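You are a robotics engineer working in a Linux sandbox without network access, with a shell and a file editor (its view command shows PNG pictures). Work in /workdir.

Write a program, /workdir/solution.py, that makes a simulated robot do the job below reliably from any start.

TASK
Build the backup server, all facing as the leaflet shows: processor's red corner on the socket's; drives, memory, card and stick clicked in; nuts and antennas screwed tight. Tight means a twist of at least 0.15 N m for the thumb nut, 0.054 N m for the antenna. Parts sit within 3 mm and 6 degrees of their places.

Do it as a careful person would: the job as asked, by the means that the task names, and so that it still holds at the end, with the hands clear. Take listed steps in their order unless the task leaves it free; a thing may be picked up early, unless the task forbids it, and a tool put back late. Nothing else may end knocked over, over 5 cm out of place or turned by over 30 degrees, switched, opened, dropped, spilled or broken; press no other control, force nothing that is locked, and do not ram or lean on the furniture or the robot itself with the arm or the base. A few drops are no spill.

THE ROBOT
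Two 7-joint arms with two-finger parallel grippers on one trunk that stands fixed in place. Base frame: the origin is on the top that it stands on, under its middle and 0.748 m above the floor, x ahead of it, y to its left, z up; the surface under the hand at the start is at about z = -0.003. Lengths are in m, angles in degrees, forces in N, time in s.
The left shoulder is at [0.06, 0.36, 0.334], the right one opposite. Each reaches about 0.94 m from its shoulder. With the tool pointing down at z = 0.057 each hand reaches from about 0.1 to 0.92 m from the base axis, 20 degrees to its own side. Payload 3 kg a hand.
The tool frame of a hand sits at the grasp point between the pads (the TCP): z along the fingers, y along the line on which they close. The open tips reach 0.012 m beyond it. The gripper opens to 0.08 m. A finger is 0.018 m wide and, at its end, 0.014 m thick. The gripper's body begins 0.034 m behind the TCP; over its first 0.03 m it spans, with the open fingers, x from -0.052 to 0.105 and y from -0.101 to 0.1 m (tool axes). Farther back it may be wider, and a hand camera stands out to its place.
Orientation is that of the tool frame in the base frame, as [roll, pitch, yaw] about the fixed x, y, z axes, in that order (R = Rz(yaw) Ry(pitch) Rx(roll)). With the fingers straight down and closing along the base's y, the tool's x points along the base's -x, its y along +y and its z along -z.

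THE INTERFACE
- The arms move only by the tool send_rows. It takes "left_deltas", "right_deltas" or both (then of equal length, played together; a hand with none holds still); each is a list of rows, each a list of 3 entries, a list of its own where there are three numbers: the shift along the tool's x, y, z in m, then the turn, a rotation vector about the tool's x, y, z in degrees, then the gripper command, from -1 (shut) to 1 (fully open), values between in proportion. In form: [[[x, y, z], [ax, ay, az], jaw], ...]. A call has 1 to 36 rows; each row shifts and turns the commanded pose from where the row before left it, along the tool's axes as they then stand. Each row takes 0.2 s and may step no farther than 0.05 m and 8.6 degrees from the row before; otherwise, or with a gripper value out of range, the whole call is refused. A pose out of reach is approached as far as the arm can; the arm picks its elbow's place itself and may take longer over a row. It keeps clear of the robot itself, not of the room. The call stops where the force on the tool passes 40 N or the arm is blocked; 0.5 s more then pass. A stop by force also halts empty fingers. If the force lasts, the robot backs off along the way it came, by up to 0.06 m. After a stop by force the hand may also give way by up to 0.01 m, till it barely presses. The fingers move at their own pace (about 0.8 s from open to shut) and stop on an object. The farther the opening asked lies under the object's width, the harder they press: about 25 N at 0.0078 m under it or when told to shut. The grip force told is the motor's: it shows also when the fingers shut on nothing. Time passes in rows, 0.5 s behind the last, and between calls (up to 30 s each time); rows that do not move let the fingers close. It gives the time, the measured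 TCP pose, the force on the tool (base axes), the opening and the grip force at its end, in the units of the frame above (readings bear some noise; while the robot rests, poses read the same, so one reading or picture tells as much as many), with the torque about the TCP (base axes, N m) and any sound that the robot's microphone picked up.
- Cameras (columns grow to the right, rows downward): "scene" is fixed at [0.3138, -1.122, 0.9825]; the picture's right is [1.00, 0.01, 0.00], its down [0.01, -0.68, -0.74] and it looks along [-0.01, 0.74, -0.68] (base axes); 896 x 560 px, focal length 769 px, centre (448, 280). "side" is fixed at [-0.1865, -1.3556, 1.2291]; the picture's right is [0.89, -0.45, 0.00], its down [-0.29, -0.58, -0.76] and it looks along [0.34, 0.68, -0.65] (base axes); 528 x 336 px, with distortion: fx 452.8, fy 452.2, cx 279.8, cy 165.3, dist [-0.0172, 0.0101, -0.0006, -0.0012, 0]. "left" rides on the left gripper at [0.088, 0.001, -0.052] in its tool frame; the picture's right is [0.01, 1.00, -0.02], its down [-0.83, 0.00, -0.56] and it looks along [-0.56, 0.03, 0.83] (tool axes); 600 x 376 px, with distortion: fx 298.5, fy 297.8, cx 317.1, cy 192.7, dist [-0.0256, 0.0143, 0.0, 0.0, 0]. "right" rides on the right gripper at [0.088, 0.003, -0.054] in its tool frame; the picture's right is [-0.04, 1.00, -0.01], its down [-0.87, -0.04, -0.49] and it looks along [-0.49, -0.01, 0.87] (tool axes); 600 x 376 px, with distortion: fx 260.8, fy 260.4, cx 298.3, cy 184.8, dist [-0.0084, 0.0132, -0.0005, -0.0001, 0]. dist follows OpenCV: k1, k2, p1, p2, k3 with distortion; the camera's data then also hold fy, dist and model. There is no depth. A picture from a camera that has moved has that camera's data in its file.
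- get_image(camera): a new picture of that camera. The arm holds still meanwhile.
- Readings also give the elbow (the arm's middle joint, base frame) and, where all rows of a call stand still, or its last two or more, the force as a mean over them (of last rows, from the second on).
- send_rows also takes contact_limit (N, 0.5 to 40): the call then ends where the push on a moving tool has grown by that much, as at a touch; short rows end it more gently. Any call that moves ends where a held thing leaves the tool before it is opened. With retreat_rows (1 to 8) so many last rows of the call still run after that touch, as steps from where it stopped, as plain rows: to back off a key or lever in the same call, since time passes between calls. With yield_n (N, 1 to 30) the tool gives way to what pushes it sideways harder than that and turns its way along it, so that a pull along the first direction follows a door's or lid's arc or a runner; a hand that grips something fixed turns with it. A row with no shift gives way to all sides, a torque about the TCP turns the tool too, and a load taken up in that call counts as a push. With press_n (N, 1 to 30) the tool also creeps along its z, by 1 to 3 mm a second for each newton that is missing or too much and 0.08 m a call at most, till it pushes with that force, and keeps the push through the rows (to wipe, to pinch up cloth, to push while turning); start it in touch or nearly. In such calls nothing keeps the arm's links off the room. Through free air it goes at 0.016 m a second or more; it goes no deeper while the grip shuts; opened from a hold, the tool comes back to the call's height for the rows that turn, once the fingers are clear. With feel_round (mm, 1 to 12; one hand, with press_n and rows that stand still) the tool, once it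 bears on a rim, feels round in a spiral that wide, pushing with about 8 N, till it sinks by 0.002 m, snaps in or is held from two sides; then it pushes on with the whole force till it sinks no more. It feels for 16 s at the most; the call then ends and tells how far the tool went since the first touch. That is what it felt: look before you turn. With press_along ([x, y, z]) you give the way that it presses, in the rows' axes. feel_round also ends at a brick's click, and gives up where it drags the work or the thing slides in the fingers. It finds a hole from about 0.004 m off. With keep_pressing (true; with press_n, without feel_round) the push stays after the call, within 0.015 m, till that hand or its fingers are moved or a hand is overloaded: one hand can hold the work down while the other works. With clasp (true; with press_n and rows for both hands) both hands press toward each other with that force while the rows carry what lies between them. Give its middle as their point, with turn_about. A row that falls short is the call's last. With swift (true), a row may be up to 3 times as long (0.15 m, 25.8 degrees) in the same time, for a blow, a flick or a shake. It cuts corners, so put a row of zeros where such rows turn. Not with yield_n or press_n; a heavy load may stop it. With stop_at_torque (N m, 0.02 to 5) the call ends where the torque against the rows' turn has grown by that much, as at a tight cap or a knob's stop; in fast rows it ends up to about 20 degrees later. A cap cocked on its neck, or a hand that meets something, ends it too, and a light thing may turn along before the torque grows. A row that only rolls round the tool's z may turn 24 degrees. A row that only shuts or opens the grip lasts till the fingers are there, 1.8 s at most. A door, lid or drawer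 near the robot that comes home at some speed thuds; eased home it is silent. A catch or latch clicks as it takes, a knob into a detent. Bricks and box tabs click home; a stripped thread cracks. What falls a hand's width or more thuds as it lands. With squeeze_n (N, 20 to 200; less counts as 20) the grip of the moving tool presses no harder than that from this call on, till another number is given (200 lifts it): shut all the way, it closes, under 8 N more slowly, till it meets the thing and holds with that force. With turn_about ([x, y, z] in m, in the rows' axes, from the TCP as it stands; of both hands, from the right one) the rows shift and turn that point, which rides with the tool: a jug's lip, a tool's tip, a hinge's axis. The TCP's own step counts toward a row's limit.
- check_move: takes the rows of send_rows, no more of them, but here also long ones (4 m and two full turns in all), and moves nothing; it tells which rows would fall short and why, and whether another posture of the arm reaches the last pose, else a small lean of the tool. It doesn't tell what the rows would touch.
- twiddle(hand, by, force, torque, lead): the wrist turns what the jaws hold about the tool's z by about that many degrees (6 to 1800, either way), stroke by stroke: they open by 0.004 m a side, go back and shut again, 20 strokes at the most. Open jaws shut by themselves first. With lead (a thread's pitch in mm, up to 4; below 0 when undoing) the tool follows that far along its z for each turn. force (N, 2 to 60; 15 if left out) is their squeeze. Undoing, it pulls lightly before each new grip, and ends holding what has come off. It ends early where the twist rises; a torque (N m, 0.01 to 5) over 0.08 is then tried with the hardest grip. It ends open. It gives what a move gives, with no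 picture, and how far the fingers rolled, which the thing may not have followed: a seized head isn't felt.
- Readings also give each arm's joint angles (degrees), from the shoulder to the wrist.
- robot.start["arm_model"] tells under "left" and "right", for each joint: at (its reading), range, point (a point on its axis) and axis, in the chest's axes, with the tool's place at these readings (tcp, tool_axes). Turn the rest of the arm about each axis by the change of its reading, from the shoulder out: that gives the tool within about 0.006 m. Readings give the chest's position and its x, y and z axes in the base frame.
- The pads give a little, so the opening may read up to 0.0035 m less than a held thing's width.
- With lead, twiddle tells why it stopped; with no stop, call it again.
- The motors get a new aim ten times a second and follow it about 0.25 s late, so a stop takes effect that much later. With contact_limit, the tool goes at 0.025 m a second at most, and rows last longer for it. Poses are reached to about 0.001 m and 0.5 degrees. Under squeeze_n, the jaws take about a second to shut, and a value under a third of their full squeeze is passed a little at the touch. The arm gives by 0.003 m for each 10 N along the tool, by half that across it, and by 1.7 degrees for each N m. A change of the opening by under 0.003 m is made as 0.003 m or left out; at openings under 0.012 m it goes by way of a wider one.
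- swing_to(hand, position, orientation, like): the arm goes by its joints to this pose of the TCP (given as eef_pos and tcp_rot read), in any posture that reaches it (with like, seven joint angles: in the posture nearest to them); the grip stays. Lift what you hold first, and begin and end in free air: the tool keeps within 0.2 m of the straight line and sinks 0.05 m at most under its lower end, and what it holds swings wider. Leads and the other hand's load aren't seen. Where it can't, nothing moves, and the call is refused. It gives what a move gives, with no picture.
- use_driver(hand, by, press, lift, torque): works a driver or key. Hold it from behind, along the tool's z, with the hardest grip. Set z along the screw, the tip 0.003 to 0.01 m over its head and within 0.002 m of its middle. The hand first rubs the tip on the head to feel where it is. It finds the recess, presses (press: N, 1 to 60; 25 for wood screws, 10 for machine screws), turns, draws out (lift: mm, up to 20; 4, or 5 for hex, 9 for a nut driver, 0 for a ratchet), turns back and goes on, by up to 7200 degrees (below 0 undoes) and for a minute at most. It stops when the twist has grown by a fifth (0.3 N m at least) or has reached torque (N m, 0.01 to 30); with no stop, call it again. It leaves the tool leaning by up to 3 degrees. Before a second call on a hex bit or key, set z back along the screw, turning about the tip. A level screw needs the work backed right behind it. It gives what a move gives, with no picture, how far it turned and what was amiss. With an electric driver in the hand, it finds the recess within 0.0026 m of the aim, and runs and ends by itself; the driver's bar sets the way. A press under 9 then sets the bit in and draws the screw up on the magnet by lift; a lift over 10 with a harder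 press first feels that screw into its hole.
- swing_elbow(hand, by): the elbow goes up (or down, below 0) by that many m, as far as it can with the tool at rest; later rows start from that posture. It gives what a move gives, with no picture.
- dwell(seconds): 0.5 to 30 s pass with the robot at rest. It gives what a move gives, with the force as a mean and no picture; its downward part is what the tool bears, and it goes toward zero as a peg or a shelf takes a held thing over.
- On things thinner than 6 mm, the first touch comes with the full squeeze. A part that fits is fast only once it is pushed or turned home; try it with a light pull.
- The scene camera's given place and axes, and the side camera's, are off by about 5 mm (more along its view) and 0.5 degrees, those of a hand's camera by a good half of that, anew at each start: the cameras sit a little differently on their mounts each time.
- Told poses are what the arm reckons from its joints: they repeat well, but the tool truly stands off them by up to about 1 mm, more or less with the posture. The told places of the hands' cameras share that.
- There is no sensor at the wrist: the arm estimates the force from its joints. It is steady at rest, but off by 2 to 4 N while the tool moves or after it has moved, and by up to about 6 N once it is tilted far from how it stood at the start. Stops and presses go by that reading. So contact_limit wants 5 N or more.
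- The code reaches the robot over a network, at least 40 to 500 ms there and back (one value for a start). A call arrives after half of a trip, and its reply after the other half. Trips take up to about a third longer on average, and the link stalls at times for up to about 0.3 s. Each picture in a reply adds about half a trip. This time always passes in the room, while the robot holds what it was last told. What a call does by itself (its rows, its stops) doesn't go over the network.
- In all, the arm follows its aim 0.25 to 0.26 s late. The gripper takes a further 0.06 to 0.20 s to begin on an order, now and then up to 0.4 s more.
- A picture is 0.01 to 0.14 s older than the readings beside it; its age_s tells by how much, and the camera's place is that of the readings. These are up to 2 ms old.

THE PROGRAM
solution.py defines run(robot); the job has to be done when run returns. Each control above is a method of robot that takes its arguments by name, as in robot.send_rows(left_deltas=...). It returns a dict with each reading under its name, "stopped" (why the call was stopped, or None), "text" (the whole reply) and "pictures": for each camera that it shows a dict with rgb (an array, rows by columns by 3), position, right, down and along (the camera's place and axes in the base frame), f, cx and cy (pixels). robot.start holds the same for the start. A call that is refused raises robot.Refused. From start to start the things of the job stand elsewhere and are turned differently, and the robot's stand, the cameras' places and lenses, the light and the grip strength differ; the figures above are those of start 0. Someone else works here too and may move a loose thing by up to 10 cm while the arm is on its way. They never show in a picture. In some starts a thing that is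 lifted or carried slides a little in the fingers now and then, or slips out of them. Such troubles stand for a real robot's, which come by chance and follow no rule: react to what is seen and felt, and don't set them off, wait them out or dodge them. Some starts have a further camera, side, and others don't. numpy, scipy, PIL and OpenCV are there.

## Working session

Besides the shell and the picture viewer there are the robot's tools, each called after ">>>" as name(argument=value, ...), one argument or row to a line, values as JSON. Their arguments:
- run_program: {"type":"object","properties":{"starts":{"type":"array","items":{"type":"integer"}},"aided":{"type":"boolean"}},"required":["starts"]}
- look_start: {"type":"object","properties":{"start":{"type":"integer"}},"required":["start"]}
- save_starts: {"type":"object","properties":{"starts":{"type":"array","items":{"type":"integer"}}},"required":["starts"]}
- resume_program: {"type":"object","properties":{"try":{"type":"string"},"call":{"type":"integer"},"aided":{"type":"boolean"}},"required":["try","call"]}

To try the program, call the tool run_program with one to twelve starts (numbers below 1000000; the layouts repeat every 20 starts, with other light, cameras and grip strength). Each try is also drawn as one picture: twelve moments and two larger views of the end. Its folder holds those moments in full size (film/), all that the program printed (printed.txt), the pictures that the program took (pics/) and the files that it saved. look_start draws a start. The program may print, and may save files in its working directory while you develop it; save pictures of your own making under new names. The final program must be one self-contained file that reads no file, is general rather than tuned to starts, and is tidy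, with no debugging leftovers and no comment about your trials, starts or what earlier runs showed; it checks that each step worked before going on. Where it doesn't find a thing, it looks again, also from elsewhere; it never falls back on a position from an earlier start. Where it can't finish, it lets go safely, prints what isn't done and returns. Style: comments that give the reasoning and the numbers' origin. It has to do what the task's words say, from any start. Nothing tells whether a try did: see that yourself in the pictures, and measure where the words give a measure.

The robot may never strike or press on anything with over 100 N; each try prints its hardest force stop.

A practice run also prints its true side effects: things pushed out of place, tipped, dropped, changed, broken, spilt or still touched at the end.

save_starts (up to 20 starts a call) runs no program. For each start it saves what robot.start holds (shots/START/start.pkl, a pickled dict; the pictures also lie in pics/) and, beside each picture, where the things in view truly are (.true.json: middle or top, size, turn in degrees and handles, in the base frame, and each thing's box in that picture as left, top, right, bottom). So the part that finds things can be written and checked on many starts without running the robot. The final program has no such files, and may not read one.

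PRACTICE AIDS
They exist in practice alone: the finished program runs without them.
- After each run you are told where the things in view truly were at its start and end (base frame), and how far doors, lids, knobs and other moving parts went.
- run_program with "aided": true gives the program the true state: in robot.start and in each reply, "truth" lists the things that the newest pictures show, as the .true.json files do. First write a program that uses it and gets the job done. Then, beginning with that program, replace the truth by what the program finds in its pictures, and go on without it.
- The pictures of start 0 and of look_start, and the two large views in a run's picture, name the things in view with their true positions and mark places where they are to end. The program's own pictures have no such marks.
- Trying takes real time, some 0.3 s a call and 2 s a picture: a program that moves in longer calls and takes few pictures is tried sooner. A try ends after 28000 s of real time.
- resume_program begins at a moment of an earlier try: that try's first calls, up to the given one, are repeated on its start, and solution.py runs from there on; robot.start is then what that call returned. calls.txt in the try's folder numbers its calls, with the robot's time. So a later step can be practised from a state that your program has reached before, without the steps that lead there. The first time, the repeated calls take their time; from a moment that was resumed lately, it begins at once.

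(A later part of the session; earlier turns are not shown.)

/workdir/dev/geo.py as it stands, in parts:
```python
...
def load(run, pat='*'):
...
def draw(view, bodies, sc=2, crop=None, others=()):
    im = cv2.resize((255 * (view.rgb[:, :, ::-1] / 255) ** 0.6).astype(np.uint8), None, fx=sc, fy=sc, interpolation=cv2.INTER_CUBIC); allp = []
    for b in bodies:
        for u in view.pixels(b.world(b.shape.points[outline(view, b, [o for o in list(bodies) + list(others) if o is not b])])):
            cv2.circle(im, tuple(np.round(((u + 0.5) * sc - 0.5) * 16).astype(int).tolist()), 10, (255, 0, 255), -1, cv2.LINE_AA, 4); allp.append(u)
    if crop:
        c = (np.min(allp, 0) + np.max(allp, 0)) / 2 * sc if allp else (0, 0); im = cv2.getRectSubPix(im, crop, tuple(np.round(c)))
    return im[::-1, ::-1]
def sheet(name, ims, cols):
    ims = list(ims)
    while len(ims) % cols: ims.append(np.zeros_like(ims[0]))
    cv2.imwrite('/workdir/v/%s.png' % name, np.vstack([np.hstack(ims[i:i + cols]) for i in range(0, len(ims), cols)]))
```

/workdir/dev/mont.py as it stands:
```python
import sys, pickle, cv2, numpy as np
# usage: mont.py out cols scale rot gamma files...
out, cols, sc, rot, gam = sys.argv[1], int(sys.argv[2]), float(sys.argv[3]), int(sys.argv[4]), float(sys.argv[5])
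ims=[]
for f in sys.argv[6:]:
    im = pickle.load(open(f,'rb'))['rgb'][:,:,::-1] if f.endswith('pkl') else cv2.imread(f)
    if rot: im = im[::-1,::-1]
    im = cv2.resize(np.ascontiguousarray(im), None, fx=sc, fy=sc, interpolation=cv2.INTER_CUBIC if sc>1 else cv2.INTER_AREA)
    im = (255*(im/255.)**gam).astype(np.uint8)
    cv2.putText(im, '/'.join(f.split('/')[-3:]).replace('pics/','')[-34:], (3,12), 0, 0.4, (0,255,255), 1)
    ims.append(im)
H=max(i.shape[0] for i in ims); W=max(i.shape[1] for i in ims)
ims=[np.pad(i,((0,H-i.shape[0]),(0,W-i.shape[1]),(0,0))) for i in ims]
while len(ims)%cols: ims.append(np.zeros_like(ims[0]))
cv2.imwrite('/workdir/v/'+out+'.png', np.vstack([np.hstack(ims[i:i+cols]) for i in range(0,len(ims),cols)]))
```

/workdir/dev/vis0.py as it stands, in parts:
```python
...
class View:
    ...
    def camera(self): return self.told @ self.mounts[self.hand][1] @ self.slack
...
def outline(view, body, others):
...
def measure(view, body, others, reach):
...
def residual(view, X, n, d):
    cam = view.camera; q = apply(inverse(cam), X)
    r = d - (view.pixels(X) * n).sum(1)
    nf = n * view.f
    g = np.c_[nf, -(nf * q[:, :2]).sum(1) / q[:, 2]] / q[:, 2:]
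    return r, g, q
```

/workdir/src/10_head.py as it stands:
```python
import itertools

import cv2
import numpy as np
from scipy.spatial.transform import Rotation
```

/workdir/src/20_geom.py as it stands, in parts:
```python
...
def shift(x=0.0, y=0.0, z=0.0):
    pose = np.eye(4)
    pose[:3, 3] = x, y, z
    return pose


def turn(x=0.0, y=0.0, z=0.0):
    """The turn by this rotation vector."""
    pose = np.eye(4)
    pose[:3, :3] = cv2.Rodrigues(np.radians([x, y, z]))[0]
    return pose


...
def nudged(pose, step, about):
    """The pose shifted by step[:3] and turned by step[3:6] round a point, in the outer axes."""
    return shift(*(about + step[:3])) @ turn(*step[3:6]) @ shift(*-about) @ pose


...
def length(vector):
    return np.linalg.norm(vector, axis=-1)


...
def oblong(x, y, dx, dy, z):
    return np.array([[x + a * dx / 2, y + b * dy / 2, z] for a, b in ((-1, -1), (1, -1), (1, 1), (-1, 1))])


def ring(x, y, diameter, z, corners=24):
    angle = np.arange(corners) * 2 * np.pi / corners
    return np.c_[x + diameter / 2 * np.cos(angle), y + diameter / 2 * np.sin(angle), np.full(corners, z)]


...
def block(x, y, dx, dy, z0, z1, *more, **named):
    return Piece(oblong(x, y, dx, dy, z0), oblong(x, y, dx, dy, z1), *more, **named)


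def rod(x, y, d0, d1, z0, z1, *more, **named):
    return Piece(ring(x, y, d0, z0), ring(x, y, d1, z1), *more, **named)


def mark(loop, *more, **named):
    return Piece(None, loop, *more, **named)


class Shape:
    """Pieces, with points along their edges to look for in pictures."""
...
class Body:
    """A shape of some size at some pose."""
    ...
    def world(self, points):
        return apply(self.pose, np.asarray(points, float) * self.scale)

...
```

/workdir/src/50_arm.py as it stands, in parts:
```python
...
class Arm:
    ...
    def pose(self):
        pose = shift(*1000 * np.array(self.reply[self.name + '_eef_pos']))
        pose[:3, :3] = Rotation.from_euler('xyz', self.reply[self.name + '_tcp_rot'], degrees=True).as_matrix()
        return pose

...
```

>>> run_program(
  starts=[14,15,16,17,18,19],
  aided=true,
)

```text
start 14: the program ran to its end; ended at 98 s after 59 calls; force stops 0; side effects: none; picture: runs/009_start14/film.png
truly, at the start (base frame, m): backup server middle [0.233, -0.118, 0.038], turned 94.0 degrees; coin cell middle [0.201, 0.141, 0.017], turned -169.0 degrees; processor middle [0.252, 0.123, 0.018], turned 6.0 degrees; heat sink middle [0.29, 0.268, 0.021], turned -79.0 degrees; cooling fan middle [0.375, 0.284, 0.013], turned -79.0 degrees; hard drive middle [0.258, -0.37, 0.055], turned 9.0 degrees; hard drive middle [0.288, -0.362, 0.055], turned 6.0 degrees; hard drive middle [0.335, -0.357, 0.055], turned 6.0 degrees; hard drive middle [0.363, -0.353, 0.055], turned 15.0 degrees; memory module middle [0.193, 0.237, 0.023], turned 105.0 degrees; memory module middle [0.214, 0.258, 0.023], turned 101.0 degrees; network card middle [0.256, -0.486, 0.03], turned -174.0 degrees; boot stick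 middle [0.329, -0.481, 0.032], turned 97.0 degrees; thumb nut middle [0.421, 0.1, 0.007], turned 47.0 degrees; antenna middle [0.449, -0.331, 0.055], turned 140.0 degrees; thumb nut middle [0.434, 0.169, 0.015], turned 56.0 degrees
truly, at the end (base frame, m): backup server middle [0.233, -0.118, 0.038], turned 94.0 degrees; coin cell middle [0.201, 0.141, 0.017], turned -169.0 degrees; processor middle [0.252, 0.123, 0.018], turned 6.0 degrees; heat sink middle [0.29, 0.268, 0.021], turned -79.0 degrees; cooling fan middle [0.375, 0.284, 0.013], turned -79.0 degrees; hard drive middle [0.258, -0.37, 0.055], turned 9.0 degrees; hard drive middle [0.288, -0.362, 0.055], turned 6.0 degrees; hard drive middle [0.335, -0.357, 0.055], turned 6.0 degrees; hard drive middle [0.363, -0.353, 0.055], turned 15.0 degrees; memory module middle [0.193, 0.237, 0.023], turned 105.0 degrees; memory module middle [0.214, 0.258, 0.023], turned 101.0 degrees; network card middle [0.256, -0.486, 0.03], turned -174.0 degrees; boot stick middle [0.329, -0.481, 0.032], turned 97.0 degrees; thumb nut middle [0.421, 0.1, 0.007], turned 47.0 degrees; antenna middle [0.449, -0.331, 0.055], turned 140.0 degrees; thumb nut middle [0.434, 0.169, 0.015], turned 56.0 degrees

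start 15: the program ran to its end; ended at 81 s after 59 calls; force stops 0; side effects: none; picture: runs/009_start15/film.png
truly, at the start (base frame, m): backup server middle [0.303, 0.013, 0.033], turned 173.0 degrees; coin cell middle [0.289, 0.189, 0.012], turned -17.0 degrees; processor middle [0.347, 0.173, 0.013], turned 0.0 degrees; heat sink middle [0.416, 0.299, 0.015], turned -93.0 degrees; cooling fan middle [0.504, 0.295, 0.008], turned -93.0 degrees; hard drive middle [0.236, -0.318, 0.051], turned -4.0 degrees; hard drive middle [0.277, -0.32, 0.051], turned 12.0 degrees; hard drive middle [0.349, -0.317, 0.051], turned -3.0 degrees; hard drive middle [0.412, -0.322, 0.051], turned -2.0 degrees; memory module middle [0.29, 0.31, 0.017], turned 88.0 degrees; memory module middle [0.323, 0.295, 0.017], turned 103.0 degrees; network card middle [0.263, -0.427, 0.025], turned 163.0 degrees; boot stick middle [0.339, -0.432, 0.027], turned 81.0 degrees; thumb nut middle [0.393, 0.148, 0.01], turned -178.0 degrees; antenna middle [0.453, -0.309, 0.051], turned -45.0 degrees; thumb nut middle [0.466, 0.168, 0.01], turned 172.0 degrees
truly, at the end (base frame, m): backup server middle [0.303, 0.013, 0.033], turned 173.0 degrees; coin cell middle [0.289, 0.189, 0.012], turned -17.0 degrees; processor middle [0.347, 0.173, 0.013], turned 0.0 degrees; heat sink middle [0.416, 0.299, 0.015], turned -93.0 degrees; cooling fan middle [0.504, 0.295, 0.008], turned -93.0 degrees; hard drive middle [0.236, -0.318, 0.051], turned -4.0 degrees; hard drive middle [0.277, -0.32, 0.051], turned 12.0 degrees; hard drive middle [0.349, -0.317, 0.051], turned -3.0 degrees; hard drive middle [0.412, -0.322, 0.051], turned -2.0 degrees; memory module middle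 [0.29, 0.31, 0.017], turned 88.0 degrees; memory module middle [0.323, 0.295, 0.017], turned 103.0 degrees; network card middle [0.263, -0.427, 0.025], turned 163.0 degrees; boot stick middle [0.339, -0.432, 0.027], turned 81.0 degrees; thumb nut middle [0.393, 0.148, 0.01], turned -178.0 degrees; antenna middle [0.453, -0.309, 0.051], turned -45.0 degrees; thumb nut middle [0.466, 0.168, 0.01], turned 172.0 degrees

start 16: the program ran to its end; ended at 97 s after 60 calls; force stops 0; side effects: none; picture: runs/009_start16/film.png
truly, at the start (base frame, m): backup server middle [0.268, -0.037, 0.03], turned -11.0 degrees; coin cell middle [0.286, 0.222, 0.009], turned -173.0 degrees; processor middle [0.325, 0.184, 0.01], turned -5.0 degrees; heat sink middle [0.398, 0.308, 0.012], turned -95.0 degrees; cooling fan middle [0.483, 0.301, 0.005], turned -95.0 degrees; hard drive middle [0.224, -0.301, 0.047], turned -5.0 degrees; hard drive middle [0.272, -0.304, 0.047], turned -5.0 degrees; hard drive middle [0.301, -0.299, 0.047], turned -7.0 degrees; hard drive middle [0.352, -0.293, 0.047], turned -2.0 degrees; memory module middle [0.258, 0.333, 0.014], turned 72.0 degrees; memory module middle [0.343, 0.312, 0.014], turned 82.0 degrees; network card middle [0.218, -0.42, 0.022], turned 175.0 degrees; boot stick middle [0.305, -0.421, 0.024], turned 90.0 degrees; thumb nut middle [0.39, 0.147, 0.007], turned -104.0 degrees; antenna middle [0.415, -0.329, 0.047], turned -77.0 degrees; thumb nut middle [0.501, 0.172, 0.007], turned 66.0 degrees
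truly, at the end (base frame, m): backup server middle [0.268, -0.037, 0.03], turned -11.0 degrees; coin cell middle [0.286, 0.222, 0.009], turned -173.0 degrees; processor middle [0.325, 0.184, 0.01], turned -5.0 degrees; heat sink middle [0.398, 0.308, 0.012], turned -95.0 degrees; cooling fan middle [0.483, 0.301, 0.005], turned -95.0 degrees; hard drive middle [0.224, -0.301, 0.047], turned -5.0 degrees; hard drive middle [0.272, -0.304, 0.047], turned -5.0 degrees; hard drive middle [0.301, -0.299, 0.047], turned -7.0 degrees; hard drive middle [0.352, -0.293, 0.047], turned -2.0 degrees; memory module middle [0.258, 0.333, 0.014], turned 72.0 degrees; memory module middle [0.343, 0.312, 0.014], turned 82.0 degrees; network card middle [0.218, -0.42, 0.022], turned 175.0 degrees; boot stick middle [0.305, -0.421, 0.024], turned 90.0 degrees; thumb nut middle [0.39, 0.147, 0.007], turned -104.0 degrees; antenna middle [0.415, -0.329, 0.047], turned -77.0 degrees; thumb nut middle [0.501, 0.172, 0.007], turned 66.0 degrees

start 17: the program ran to its end; ended at 78 s after 59 calls; force stops 0; side effects: none; picture: runs/009_start17/film.png
truly, at the start (base frame, m): backup server middle [0.344, -0.134, 0.036], turned 8.0 degrees; processor middle [0.308, 0.124, 0.016], turned 6.0 degrees; heat sink middle [0.356, 0.254, 0.018], turned -86.0 degrees; cooling fan middle [0.442, 0.259, 0.011], turned -86.0 degrees; hard drive middle [0.274, -0.373, 0.053], turned 4.0 degrees; hard drive middle [0.321, -0.37, 0.053], turned 4.0 degrees; hard drive middle [0.369, -0.367, 0.053], turned 4.0 degrees; hard drive middle [0.396, -0.365, 0.053], turned 14.0 degrees; memory module middle [0.244, 0.246, 0.02], turned 100.0 degrees; memory module middle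 [0.28, 0.253, 0.02], turned 94.0 degrees; network card middle [0.284, -0.492, 0.028], turned -176.0 degrees; boot stick middle [0.368, -0.476, 0.03], turned 84.0 degrees; thumb nut middle [0.366, 0.069, 0.005], turned 130.0 degrees; antenna middle [0.479, -0.386, 0.053], turned -74.0 degrees; thumb nut middle [0.486, 0.124, 0.013], turned -42.0 degrees; antenna middle [0.494, -0.454, 0.053], turned -176.0 degrees
truly, at the end (base frame, m): backup server middle [0.344, -0.134, 0.036], turned 8.0 degrees; coin cell middle [0.224, 0.182, 0.014], turned -5.0 degrees; processor middle [0.308, 0.124, 0.016], turned 6.0 degrees; heat sink middle [0.356, 0.254, 0.018], turned -86.0 degrees; cooling fan middle [0.442, 0.259, 0.011], turned -86.0 degrees; hard drive middle [0.274, -0.373, 0.053], turned 4.0 degrees; hard drive middle [0.321, -0.37, 0.053], turned 4.0 degrees; hard drive middle [0.369, -0.367, 0.053], turned 4.0 degrees; hard drive middle [0.396, -0.365, 0.053], turned 14.0 degrees; memory module middle [0.244, 0.246, 0.02], turned 100.0 degrees; memory module middle [0.28, 0.253, 0.02], turned 94.0 degrees; network card middle [0.284, -0.492, 0.028], turned -176.0 degrees; boot stick middle [0.368, -0.476, 0.03], turned 84.0 degrees; thumb nut middle [0.366, 0.069, 0.005], turned 130.0 degrees; antenna middle [0.479, -0.386, 0.053], turned -74.0 degrees; thumb nut middle [0.486, 0.124, 0.013], turned -42.0 degrees

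start 18: the program ran to its end; ended at 99 s after 59 calls; force stops 0; side effects: none; picture: runs/009_start18/film.png
truly, at the start (base frame, m): backup server middle [0.333, -0.064, 0.031], turned -178.0 degrees; coin cell middle [0.242, 0.204, 0.009], turned -5.0 degrees; processor middle [0.323, 0.163, 0.011], turned -161.0 degrees; heat sink middle [0.381, 0.297, 0.013], turned -90.0 degrees; cooling fan middle [0.469, 0.298, 0.005], turned -90.0 degrees; hard drive middle [0.242, -0.333, 0.048], turned 1.0 degrees; hard drive middle [0.308, -0.324, 0.048], turned 1.0 degrees; hard drive middle [0.357, -0.323, 0.048], turned 0.0 degrees; hard drive middle [0.383, -0.335, 0.048], turned -5.0 degrees; memory module middle [0.241, 0.277, 0.015], turned 96.0 degrees; memory module middle [0.294, 0.31, 0.015], turned 93.0 degrees; network card middle [0.263, -0.446, 0.023], turned -180.0 degrees; boot stick middle [0.344, -0.444, 0.025], turned 113.0 degrees; thumb nut middle [0.462, 0.156, 0.007], turned 138.0 degrees; antenna middle [0.476, -0.309, 0.048], turned -85.0 degrees; thumb nut middle [0.402, 0.11, 0.0], turned 59.0 degrees
truly, at the end (base frame, m): backup server middle [0.333, -0.064, 0.031], turned -178.0 degrees; coin cell middle [0.242, 0.204, 0.009], turned -5.0 degrees; processor middle [0.323, 0.163, 0.011], turned -161.0 degrees; heat sink middle [0.381, 0.297, 0.013], turned -90.0 degrees; cooling fan middle [0.469, 0.298, 0.005], turned -90.0 degrees; hard drive middle [0.242, -0.333, 0.048], turned 1.0 degrees; hard drive middle [0.308, -0.324, 0.048], turned 1.0 degrees; hard drive middle [0.357, -0.323, 0.048], turned 0.0 degrees; hard drive middle [0.383, -0.335, 0.048], turned -5.0 degrees; memory module middle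 [0.241, 0.277, 0.015], turned 96.0 degrees; memory module middle [0.294, 0.31, 0.015], turned 93.0 degrees; network card middle [0.263, -0.446, 0.023], turned -180.0 degrees; boot stick middle [0.344, -0.444, 0.025], turned 113.0 degrees; thumb nut middle [0.462, 0.156, 0.007], turned 138.0 degrees; antenna middle [0.476, -0.309, 0.048], turned -85.0 degrees; thumb nut middle [0.402, 0.11, 0.0], turned 59.0 degrees

start 19: the program ran to its end; ended at 85 s after 59 calls; force stops 0; side effects: none; picture: runs/009_start19/film.png
truly, at the start (base frame, m): backup server middle [0.312, -0.113, 0.035], turned -68.0 degrees; coin cell middle [0.243, 0.174, 0.013], turned -10.0 degrees; processor middle [0.324, 0.142, 0.015], turned 5.0 degrees; heat sink middle [0.386, 0.275, 0.017], turned -88.0 degrees; cooling fan middle [0.474, 0.279, 0.009], turned -88.0 degrees; hard drive middle [0.265, -0.356, 0.052], turned -5.0 degrees; hard drive middle [0.333, -0.347, 0.052], turned 2.0 degrees; hard drive middle [0.382, -0.345, 0.052], turned 2.0 degrees; hard drive middle [0.431, -0.343, 0.052], turned 2.0 degrees; memory module middle [0.246, 0.267, 0.019], turned 99.0 degrees; memory module middle [0.292, 0.26, 0.019], turned 93.0 degrees; network card middle [0.292, -0.471, 0.027], turned -178.0 degrees; boot stick middle [0.363, -0.45, 0.029], turned -97.0 degrees; thumb nut middle [0.544, 0.149, 0.005], turned -96.0 degrees; antenna middle [0.519, -0.329, 0.052], turned -63.0 degrees; thumb nut middle [0.498, 0.118, 0.011], turned 179.0 degrees
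truly, at the end (base frame, m): backup server middle [0.312, -0.113, 0.035], turned -68.0 degrees; coin cell middle [0.243, 0.174, 0.013], turned -10.0 degrees; processor middle [0.324, 0.142, 0.015], turned 5.0 degrees; heat sink middle [0.386, 0.275, 0.017], turned -88.0 degrees; cooling fan middle [0.474, 0.279, 0.009], turned -88.0 degrees; hard drive middle [0.265, -0.356, 0.052], turned -5.0 degrees; hard drive middle [0.333, -0.347, 0.052], turned 2.0 degrees; hard drive middle [0.382, -0.345, 0.052], turned 2.0 degrees; hard drive middle [0.431, -0.343, 0.052], turned 2.0 degrees; memory module middle [0.246, 0.267, 0.019], turned 99.0 degrees; memory module middle [0.292, 0.26, 0.019], turned 93.0 degrees; network card middle [0.292, -0.471, 0.027], turned -178.0 degrees; boot stick middle [0.363, -0.45, 0.029], turned -97.0 degrees; thumb nut middle [0.544, 0.149, 0.005], turned -96.0 degrees; antenna middle [0.519, -0.329, 0.052], turned -63.0 degrees; thumb nut middle [0.498, 0.118, 0.011], turned 179.0 degrees
```

```bash
ls /workdir/runs
```

```text
002_start19
003_start0
004_start13
004_start19
005_start0
006_start0
007_start1
007_start11
008_start0
008_start10
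008_start12
008_start13
008_start2
008_start3
008_start4
008_start5
008_start6
008_start7
008_start8
008_start9
009_start14
009_start15
009_start16
009_start17
009_start18
009_start19
```

```bash
cd /workdir
ls runs/004_start19/*_m.pkl; python3 dev/mont.py a 3 0.9 1 0.7 runs/004_start19/*_m.pkl
```

```text
runs/004_start19/p11_left_m.pkl
runs/004_start19/p12_left_m.pkl
runs/004_start19/p13_left_m.pkl
runs/004_start19/p14_left_m.pkl
runs/004_start19/p15_left_m.pkl
runs/004_start19/p16_left_m.pkl
runs/004_start19/p17_left_m.pkl
runs/004_start19/p18_left_m.pkl
runs/004_start19/p19_left_m.pkl
runs/004_start19/p20_left_m.pkl
runs/004_start19/p21_left_m.pkl
runs/004_start19/p22_left_m.pkl
runs/004_start19/p34_right_m.pkl
runs/004_start19/p35_right_m.pkl
runs/004_start19/p36_right_m.pkl
runs/004_start19/p37_right_m.pkl
runs/004_start19/p38_right_m.pkl
runs/004_start19/p39_right_m.pkl
runs/004_start19/p40_right_m.pkl
runs/004_start19/p41_right_m.pkl
```

View /workdir/v/a.png

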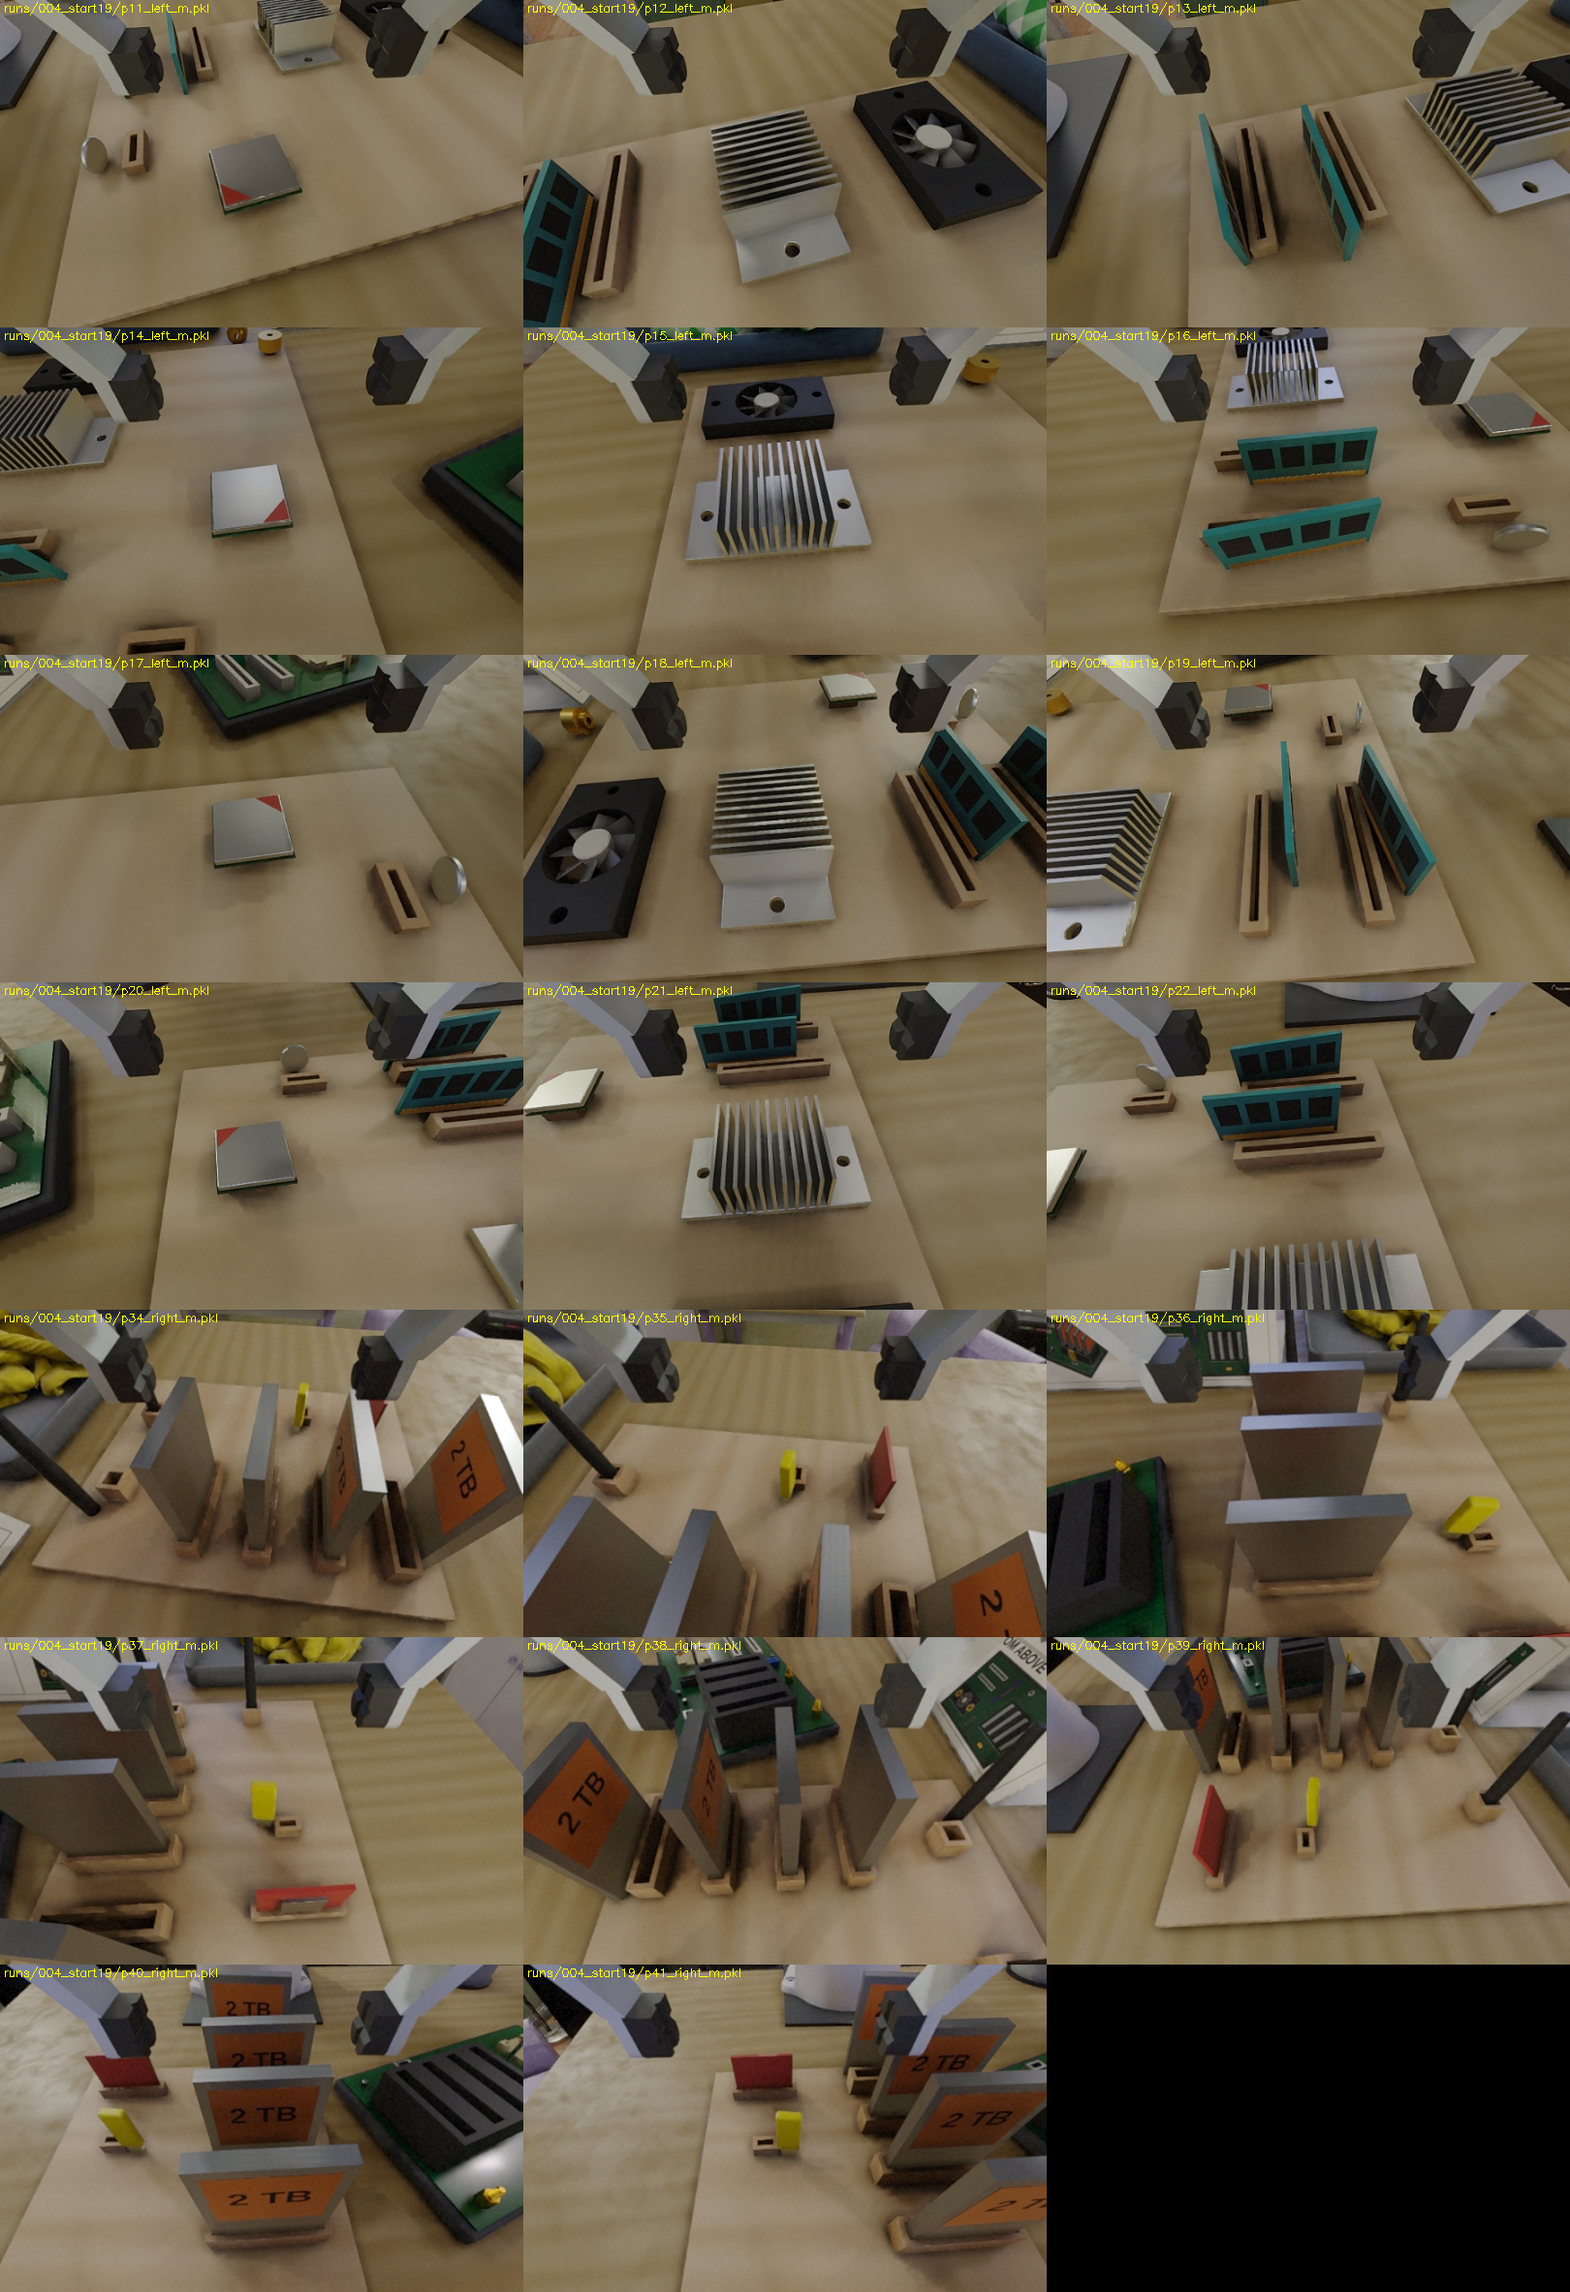

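```bash
cd /workdir/dev && cat > fitparts.py <<'E'
exec(open('geo.py').read())
XF = turn(y=90) @ turn(z=90)   # local (u,v,w) -> (y,z,x)
YF = turn(x=90)                # (u,v,w)->(x,z,-y)
def cpu(g): return [block(0,0,g.a,g.a,0,g.h0), block(0,0,g.b,g.b,g.h0,g.h,edges='t'), mark(np.array([[-g.r,-g.r,g.h],[-g.r+g.t,-g.r,g.h],[-g.r,-g.r+g.t,g.h]]))]
def sink(g): return [block(0,0,g.l,g.w,0,g.h0)]+[block(k*g.p,0,g.t,g.fw,g.h0,g.h,edges='ts') for k in range(-5,6)]+[mark(ring(s*g.x,0,g.d,g.h0,12)) for s in (-1,1)]
def fan(g): return [block(0,0,g.l,g.w,0,g.h)]+[mark(ring(s*g.x,0,g.d,g.h,12)) for s in (-1,1)]+[mark(ring(0,0,g.D,g.h)),mark(ring(0,0,g.hub,g.h))]
def mem(g): return [block(0,0,g.l,g.t,0,g.h)]+[mark(oblong(k*g.p,g.cz,g.cw,g.ch,g.t/2+g.ct),at=turn(z=a)@YF) for k in (-1.5,-.5,.5,1.5) for a in (0,180)]+[mark(oblong(0,g.gz/2,g.gl,g.gz,g.t/2),at=turn(z=a)@YF) for a in (0,180)]
def cell(g): return [rod(0,g.d/2,g.d,g.d,-g.t/2,g.t/2,at=XF)]
def drive(g): return [block(0,0,g.t,g.w,12,g.h,edges='ts'),mark(oblong(0,g.lz,g.lw,g.lh,g.t/2),at=XF)]
def card(g): return [block(0,0,g.t,g.w,9,g.h,edges='ts'),block(g.cy,g.cz,g.cw,g.ch,g.t/2,g.t/2+g.ct,at=XF)]
def stick(g): return [block(0,0,g.w,g.t,g.z0,g.h)]
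def ant(g): return [rod(0,0,g.d0,g.d1,14,g.h,edges='ts')]
M={'processor':(cpu,dict(a=37.5,b=35,h0=2,h=5.5,r=17,t=12)),'heat sink':(sink,dict(l=88,w=48,h0=4,p=5.4,t=1.6,fw=48,h=28,x=36,d=6)),'cooling fan':(fan,dict(l=88,w=50,h=12,x=36,d=6,D=43,hub=16)),
 'memory module':(mem,dict(l=68,t=3,h=32,p=16,cz=18,cw=12,ch=16,ct=0.2,gz=5,gl=64)),'coin cell':(cell,dict(d=20,t=3.2)),'hard drive':(drive,dict(t=9.5,w=70,h=100,lz=66,lw=56,lh=48)),
 'network card':(card,dict(t=3,w=54,h=48,cy=0,cz=22,cw=24,ch=20,ct=2.5)),'boot stick':(stick,dict(w=18,t=8,z0=12,h=52)),'antenna':(ant,dict(d0=11,d1=8,h=100))}
def fitpart(views,t,scale,G=None):
    fn,G0=M[t['name']]; G=dict(G or G0); mk=lambda G,c=None: Shape(fn(type('G',(),G)),1.5,c)
    B=Body(mk(G),shift(t['centre'][0]*1e3,t['centre'][1]*1e3,t['foot_top_z'][0]*1e3)@turn(z=t['yaw']),scale); keys=list(G); acc=np.zeros(6+len(keys))
    for it,reach in enumerate([6,5,4,4,3,3,3,2,2,2,1.5,1.5,1.5]):
        B.shape=mk(G); dP=np.stack([mk({**G,k:G[k]+0.01},B.shape.counts).points-B.shape.points for k in keys],-1)/0.01
        sig=np.r_[2,2,.2,TL,TL,3,[(3 if it>1 else 1e-4)]*len(keys)]; H=np.diag(1/sig**2); b=-acc/sig**2
        for v in views:
            idx,n,d,w=measure(v,B,OTH.get(id(t),[]),reach)
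            if not len(idx): continue
            X=B.world(B.shape.points[idx]); r,g,q=residual(v,X,n,d); gw=g@v.camera[:3,:3].T; arm=X-B.pose[:3,3]
            J=np.c_[gw,np.radians(np.cross(arm,gw)),np.einsum('ni,nik->nk',gw@B.pose[:3,:3]*B.scale,dP[idx])]; w=w/(1+(r/(.35*reach))**2)
            H+=J.T@(J*w[:,None]); b+=J.T@(w*r)
        x=np.linalg.solve(H,b); acc+=x; B.pose=nudged(B.pose,x[:6],B.pose[:3,3]); G={k:G[k]+x[6+j] for j,k in enumerate(keys)}
    B.shape=mk(G); print(t['name'],acc[:6],{k:round(float(v),1) for k,v in G.items()}); return B
TL=0.05; OTH={}
run='../runs/004_start19'; views,mounts=load(run); P,S,mt,sl=pickle.load(open(run+'/cal.pk','rb')); mounts.update(mt); print(P[:3,3],S)
views=[v for v in views if v.name.endswith('_m')]
T={}
for v in views:
    for t in v.truth: T[t['name'],tuple(t['centre'])]=t
ims=[]
for t in T.values():
    if t['name'] in M:
        B=fitpart(views,t,S)
        vs=sorted([v for v in views if len(outline(v,B,[]))>20],key=lambda v: length(v.camera[:3,3]-B.middle))[:4]
        if t['name'] not in [i[0] for i in ims]: ims+=[(t['name'],draw(v,[B],2,(360,260))) for v in vs]
sheet('a',[i[1] for i in ims if i[0] not in ('hard drive','antenna')],4)
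E
python3 fitparts.py
```

```text
left told mount [ 91.34   5.39 -48.09] sd [0.21 0.19 0.2 ]
right told mount [ 87.5   -2.96 -50.05] sd [0.2  0.21 0.17]
[ 310.3  -112.73   -3.32] 0.9785714241289183
coin cell [ 0.05  0.33  0.08 -0.    0.    0.52] {'d': 20.3, 't': 1.7}
processor [-0.12  0.37 -0.06 -0.01  0.01 -0.03] {'a': 36.1, 'b': 35.1, 'h0': 2.6, 'h': 5.5, 'r': 17.0, 't': 12.1}
heat sink [-0.21  0.18  0.62  0.01  0.01  0.35] {'l': 87.4, 'w': 47.8, 'h0': 3.4, 'p': 5.3, 't': 2.0, 'fw': 47.6, 'h': 27.3, 'x': 36.0, 'd': 6.8}
cooling fan [-0.23  0.04  0.18  0.05  0.03  0.39] {'l': 87.9, 'w': 49.6, 'h': 11.9, 'x': 36.1, 'd': 7.2, 'D': 44.4, 'hub': 17.1}
hard drive [-0.27  0.84  0.01  0.03  0.03  0.24] {'t': 9.7, 'w': 69.8, 'h': 100.2, 'lz': 67.6, 'lw': 58.0, 'lh': 45.2}
hard drive [-0.01 -0.04  0.02  0.   -0.02  0.39] {'t': 9.6, 'w': 70.0, 'h': 100.2, 'lz': 70.5, 'lw': 58.0, 'lh': 47.2}
hard drive [-0.06  0.09 -0.01  0.03 -0.05  0.39] {'t': 9.7, 'w': 69.8, 'h': 100.1, 'lz': 64.6, 'lw': 58.2, 'lh': 51.5}
hard drive [-0.22  0.16  0.01  0.02 -0.02  0.49] {'t': 9.6, 'w': 69.8, 'h': 100.0, 'lz': 68.7, 'lw': 58.4, 'lh': 49.6}
memory module [0.18 0.58 0.71 0.04 0.02 0.36] {'l': 68.0, 't': 2.9, 'h': 31.7, 'p': 16.0, 'cz': 19.6, 'cw': 12.2, 'ch': 14.5, 'ct': 0.2, 'gz': 4.6, 'gl': 64.2}
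memory module [-0.58  0.53  1.15  0.05  0.03 -0.12] {'l': 68.1, 't': 3.0, 'h': 31.2, 'p': 16.0, 'cz': 19.0, 'cw': 12.3, 'ch': 14.5, 'ct': -0.0, 'gz': 4.3, 'gl': 68.0}
network card [ 1.11 -0.02  0.01  0.   -0.01  0.4 ] {'t': 3.0, 'w': 53.8, 'h': 48.1, 'cy': 0.1, 'cz': 24.0, 'cw': 25.5, 'ch': 29.0, 'ct': 2.1}
boot stick [ 0.3   0.6   0.   -0.   -0.    0.77] {'w': 16.9, 't': 7.2, 'z0': 13.2, 'h': 51.2}
antenna [ 0.32  0.72 -0.   -0.    0.   -0.08] {'d0': 12.9, 'd1': 7.9, 'h': 99.9}
```

View /workdir/v/a.png

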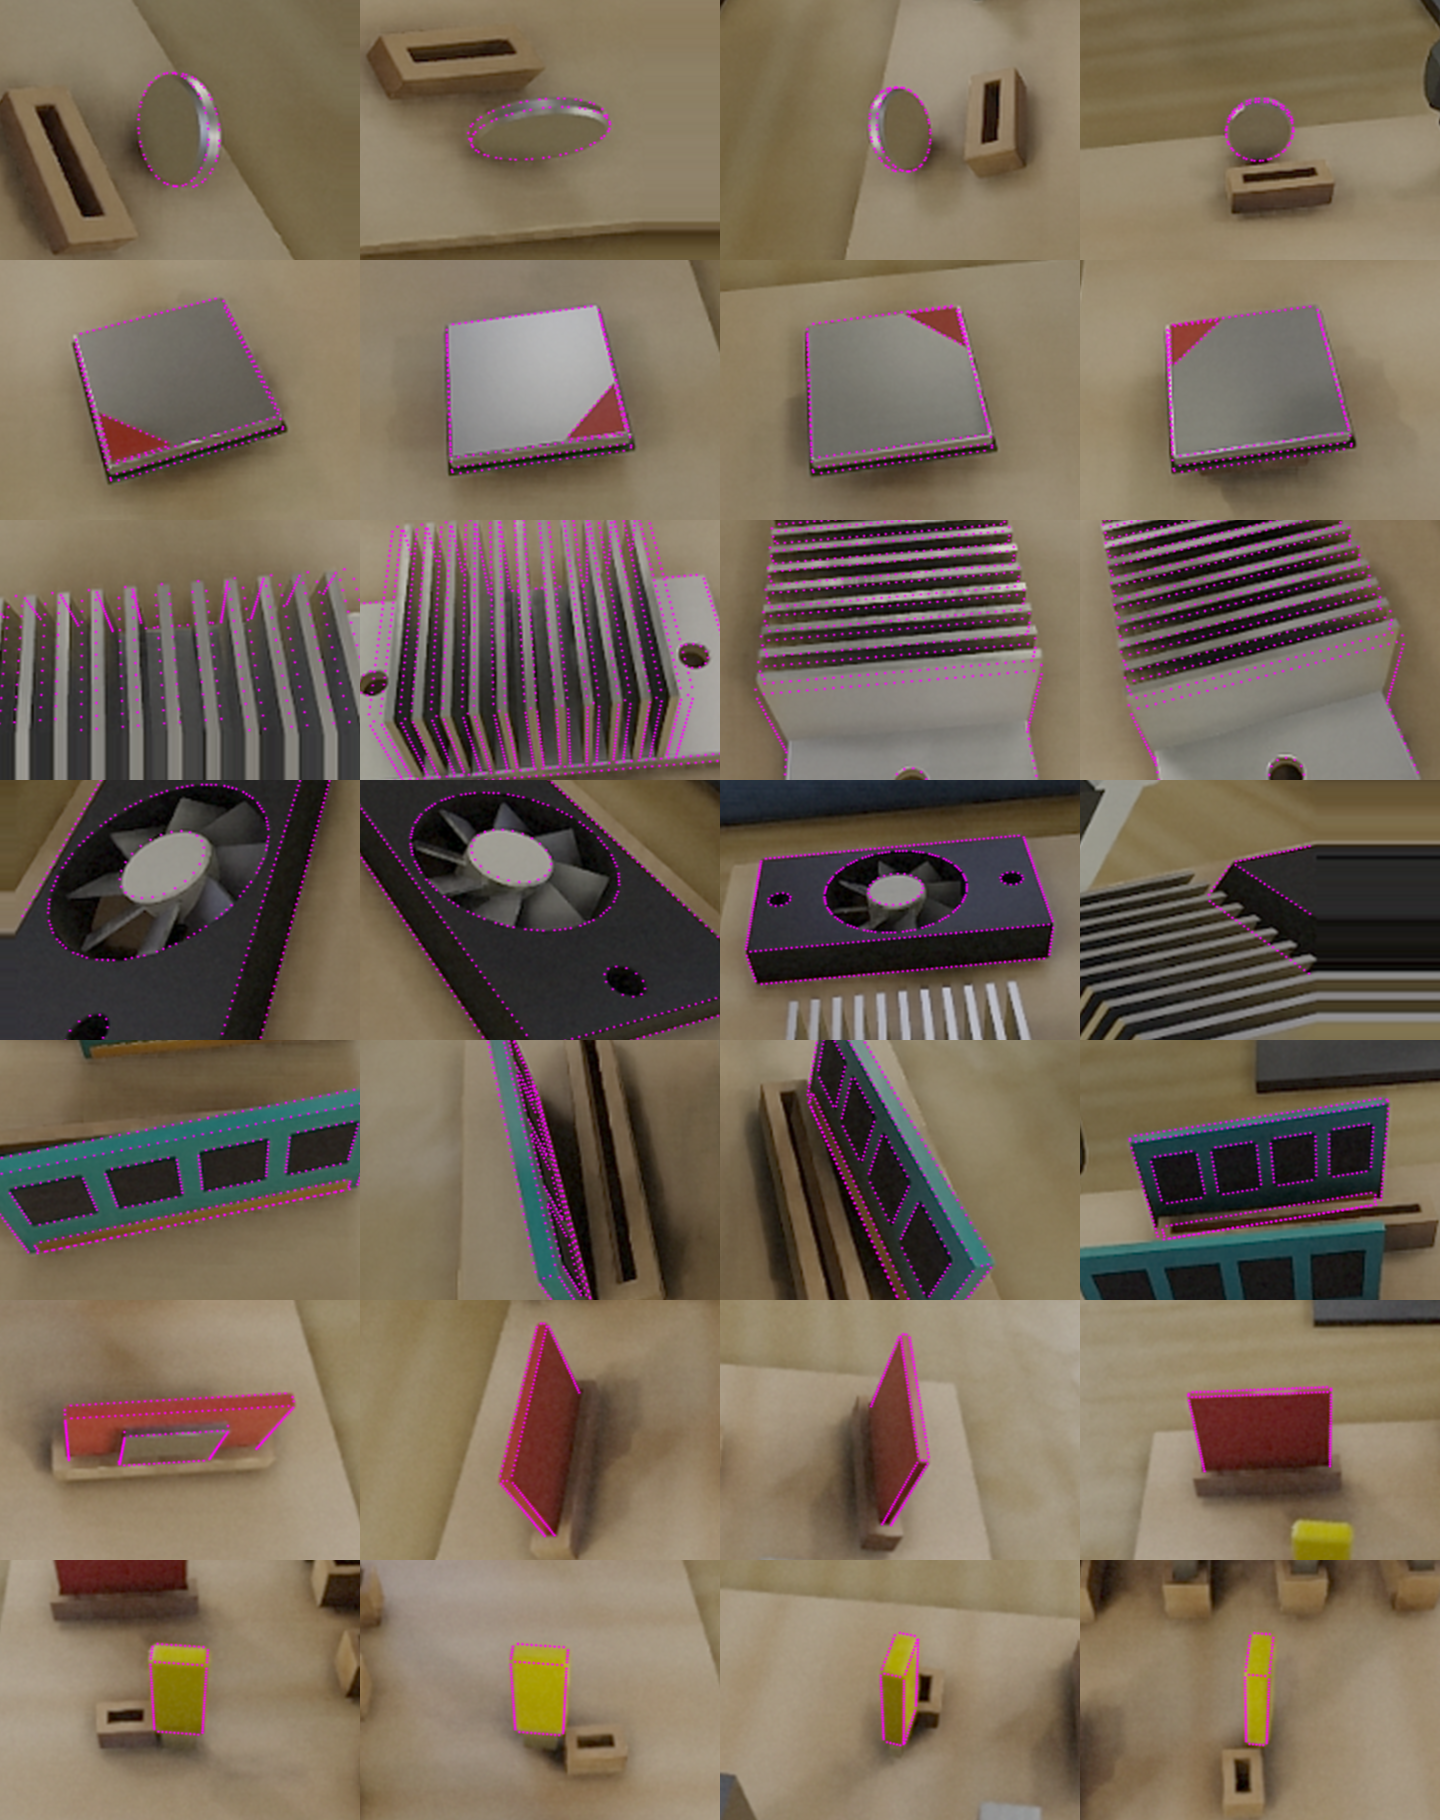

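```bash
cd /workdir/dev
python3 - <<'E'
import pickle,numpy as np
s=pickle.load(open('/workdir/shots/0/start.pkl','rb'))
m=s['arm_model']['left']
for k,v in m.items(): print(k,v)
print(s['arm_model']['right']['range'])
for i in (3,7,12): 
    s=pickle.load(open('/workdir/shots/%d/start.pkl'%i,'rb')); print(s['chest position'],s['arm_model']['left']['range'],s['arm_model']['left']['point'][0])
E
grep -h -i "short" ../runs/00[56]*/printed.txt | cut -c1-600 | head -8
```

```text
at [65.36, 5.38, -37.88, 124.94, 4.24, 50.85, 24.94]
range [[-164.0, 164.0], [-99.0, 99.0], [-164.0, 164.0], [6.0, 174.0], [-164.0, 164.0], [-33.0, 179.0], [-209.0, 119.0]]
point [[0.06, 0.36, 0.0], [0.06, 0.36, 0.0], [0.0723, 0.3331, 0.3146], [0.1454, 0.2953, 0.3085], [0.4601, 0.1424, 0.1301], [0.4601, 0.1424, 0.1301], [0.54, 0.1053, 0.0232]]
axis [[0.0, 0.0, -1.0], [0.9089, 0.417, 0.0], [-0.0391, 0.0851, -0.9956], [0.4625, 0.8848, 0.0575], [-0.7037, 0.3269, 0.6308], [0.4214, 0.9069, 0.0002], [-0.0007, 0.0001, 1.0]]
slides [False, False, False, False, False, False, False]
tcp [0.5401, 0.1053, -0.0768]
tool_axes [[-1.0, -0.0003, -0.0007], [-0.0003, 1.0, -0.0001], [0.0007, -0.0001, -1.0]]
[[-164.0, 164.0], [-99.0, 99.0], [-164.0, 164.0], [6.0, 174.0], [-164.0, 164.0], [-33.0, 179.0], [-209.0, 119.0]]
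[-0.0001, -0.0001, 0.3341] [[-164.0, 164.0], [-99.0, 99.0], [-164.0, 164.0], [6.0, 174.0], [-164.0, 164.0], [-33.0, 179.0], [-209.0, 119.0]] [0.06, 0.36, 0.0]
[0.0, 0.0001, 0.3339] [[-164.0, 164.0], [-99.0, 99.0], [-164.0, 164.0], [6.0, 174.0], [-164.0, 164.0], [-33.0, 179.0], [-209.0, 119.0]] [0.06, 0.36, 0.0]
[-0.0, -0.0001, 0.334] [[-164.0, 164.0], [-99.0, 99.0], [-164.0, 164.0], [6.0, 174.0], [-164.0, 164.0], [-33.0, 179.0], [-209.0, 119.0]] [0.06, 0.36, 0.0]
{'stopped': None, 'text': "left hand would fall short: row 1, 2, 3 (row 1: the arm would meet the robot's body; short by 0.113 m and 38.0 degrees; no clear posture reaches the last pose from here; it does with the tool turned by [0.0, -15.0, 0.0] degrees about the base axes)", 'left hand would fall short': "row 1, 2, 3 (row 1: the arm would meet the robot's body; short by 0.113 m and 38.0 degrees; no clear posture reaches the last pose from here; it does with the tool turned by [0.0, -15.0, 0.0] degrees about the base axes)", 'pictures': {}}
{'stopped': None, 'text': 'left hand would fall short: row 1, 2, 3 (row 1: joint 2, 4 at its end (1 is at the shoulder); short by 0.105 m and 35.0 degrees; no clear posture reaches the last pose from here; it does with the tool turned by [0.0, -15.0, 0.0] degrees about the base axes)', 'left hand would fall short': 'row 1, 2, 3 (row 1: joint 2, 4 at its end (1 is at the shoulder); short by 0.105 m and 35.0 degrees; no clear posture reaches the last pose from here; it does with the tool turned by [0.0, -15.0, 0.0] degrees about the base axes)', 'pictures': {}}
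{'stopped': None, 'text': 'left hand would fall short: row 1, 2, 3 (row 1: joint 2, 4 at its end (1 is at the shoulder); short by 0.173 m and 46.0 degrees; no clear posture reaches the last pose from here)', 'left hand would fall short': 'row 1, 2, 3 (row 1: joint 2, 4 at its end (1 is at the shoulder); short by 0.173 m and 46.0 degrees; no clear posture reaches the last pose from here)', 'pictures': {}}
{'stopped': None, 'text': 'left hand would fall short: row 1, 2, 3 (row 1: joint 2, 4 at its end (1 is at the shoulder); short by 0.173 m and 46.0 degrees; no clear posture reaches the last pose from here)', 'left hand would fall short': 'row 1, 2, 3 (row 1: joint 2, 4 at its end (1 is at the shoulder); short by 0.173 m and 46.0 degrees; no clear posture reaches the last pose from here)', 'pictures': {}}
```

>>> save_starts(
  starts=[39,1011,5014],
)

```text
shots/39: start.pkl, pics/000_scene.true.json, pics/000_right.true.json, pics/000_left.true.json, pics/000_side.true.json
shots/1011: start.pkl, pics/000_scene.true.json, pics/000_right.true.json, pics/000_left.true.json, pics/000_side.true.json
shots/5014: start.pkl, pics/000_scene.true.json, pics/000_right.true.json, pics/000_left.true.json, pics/000_side.true.json
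```

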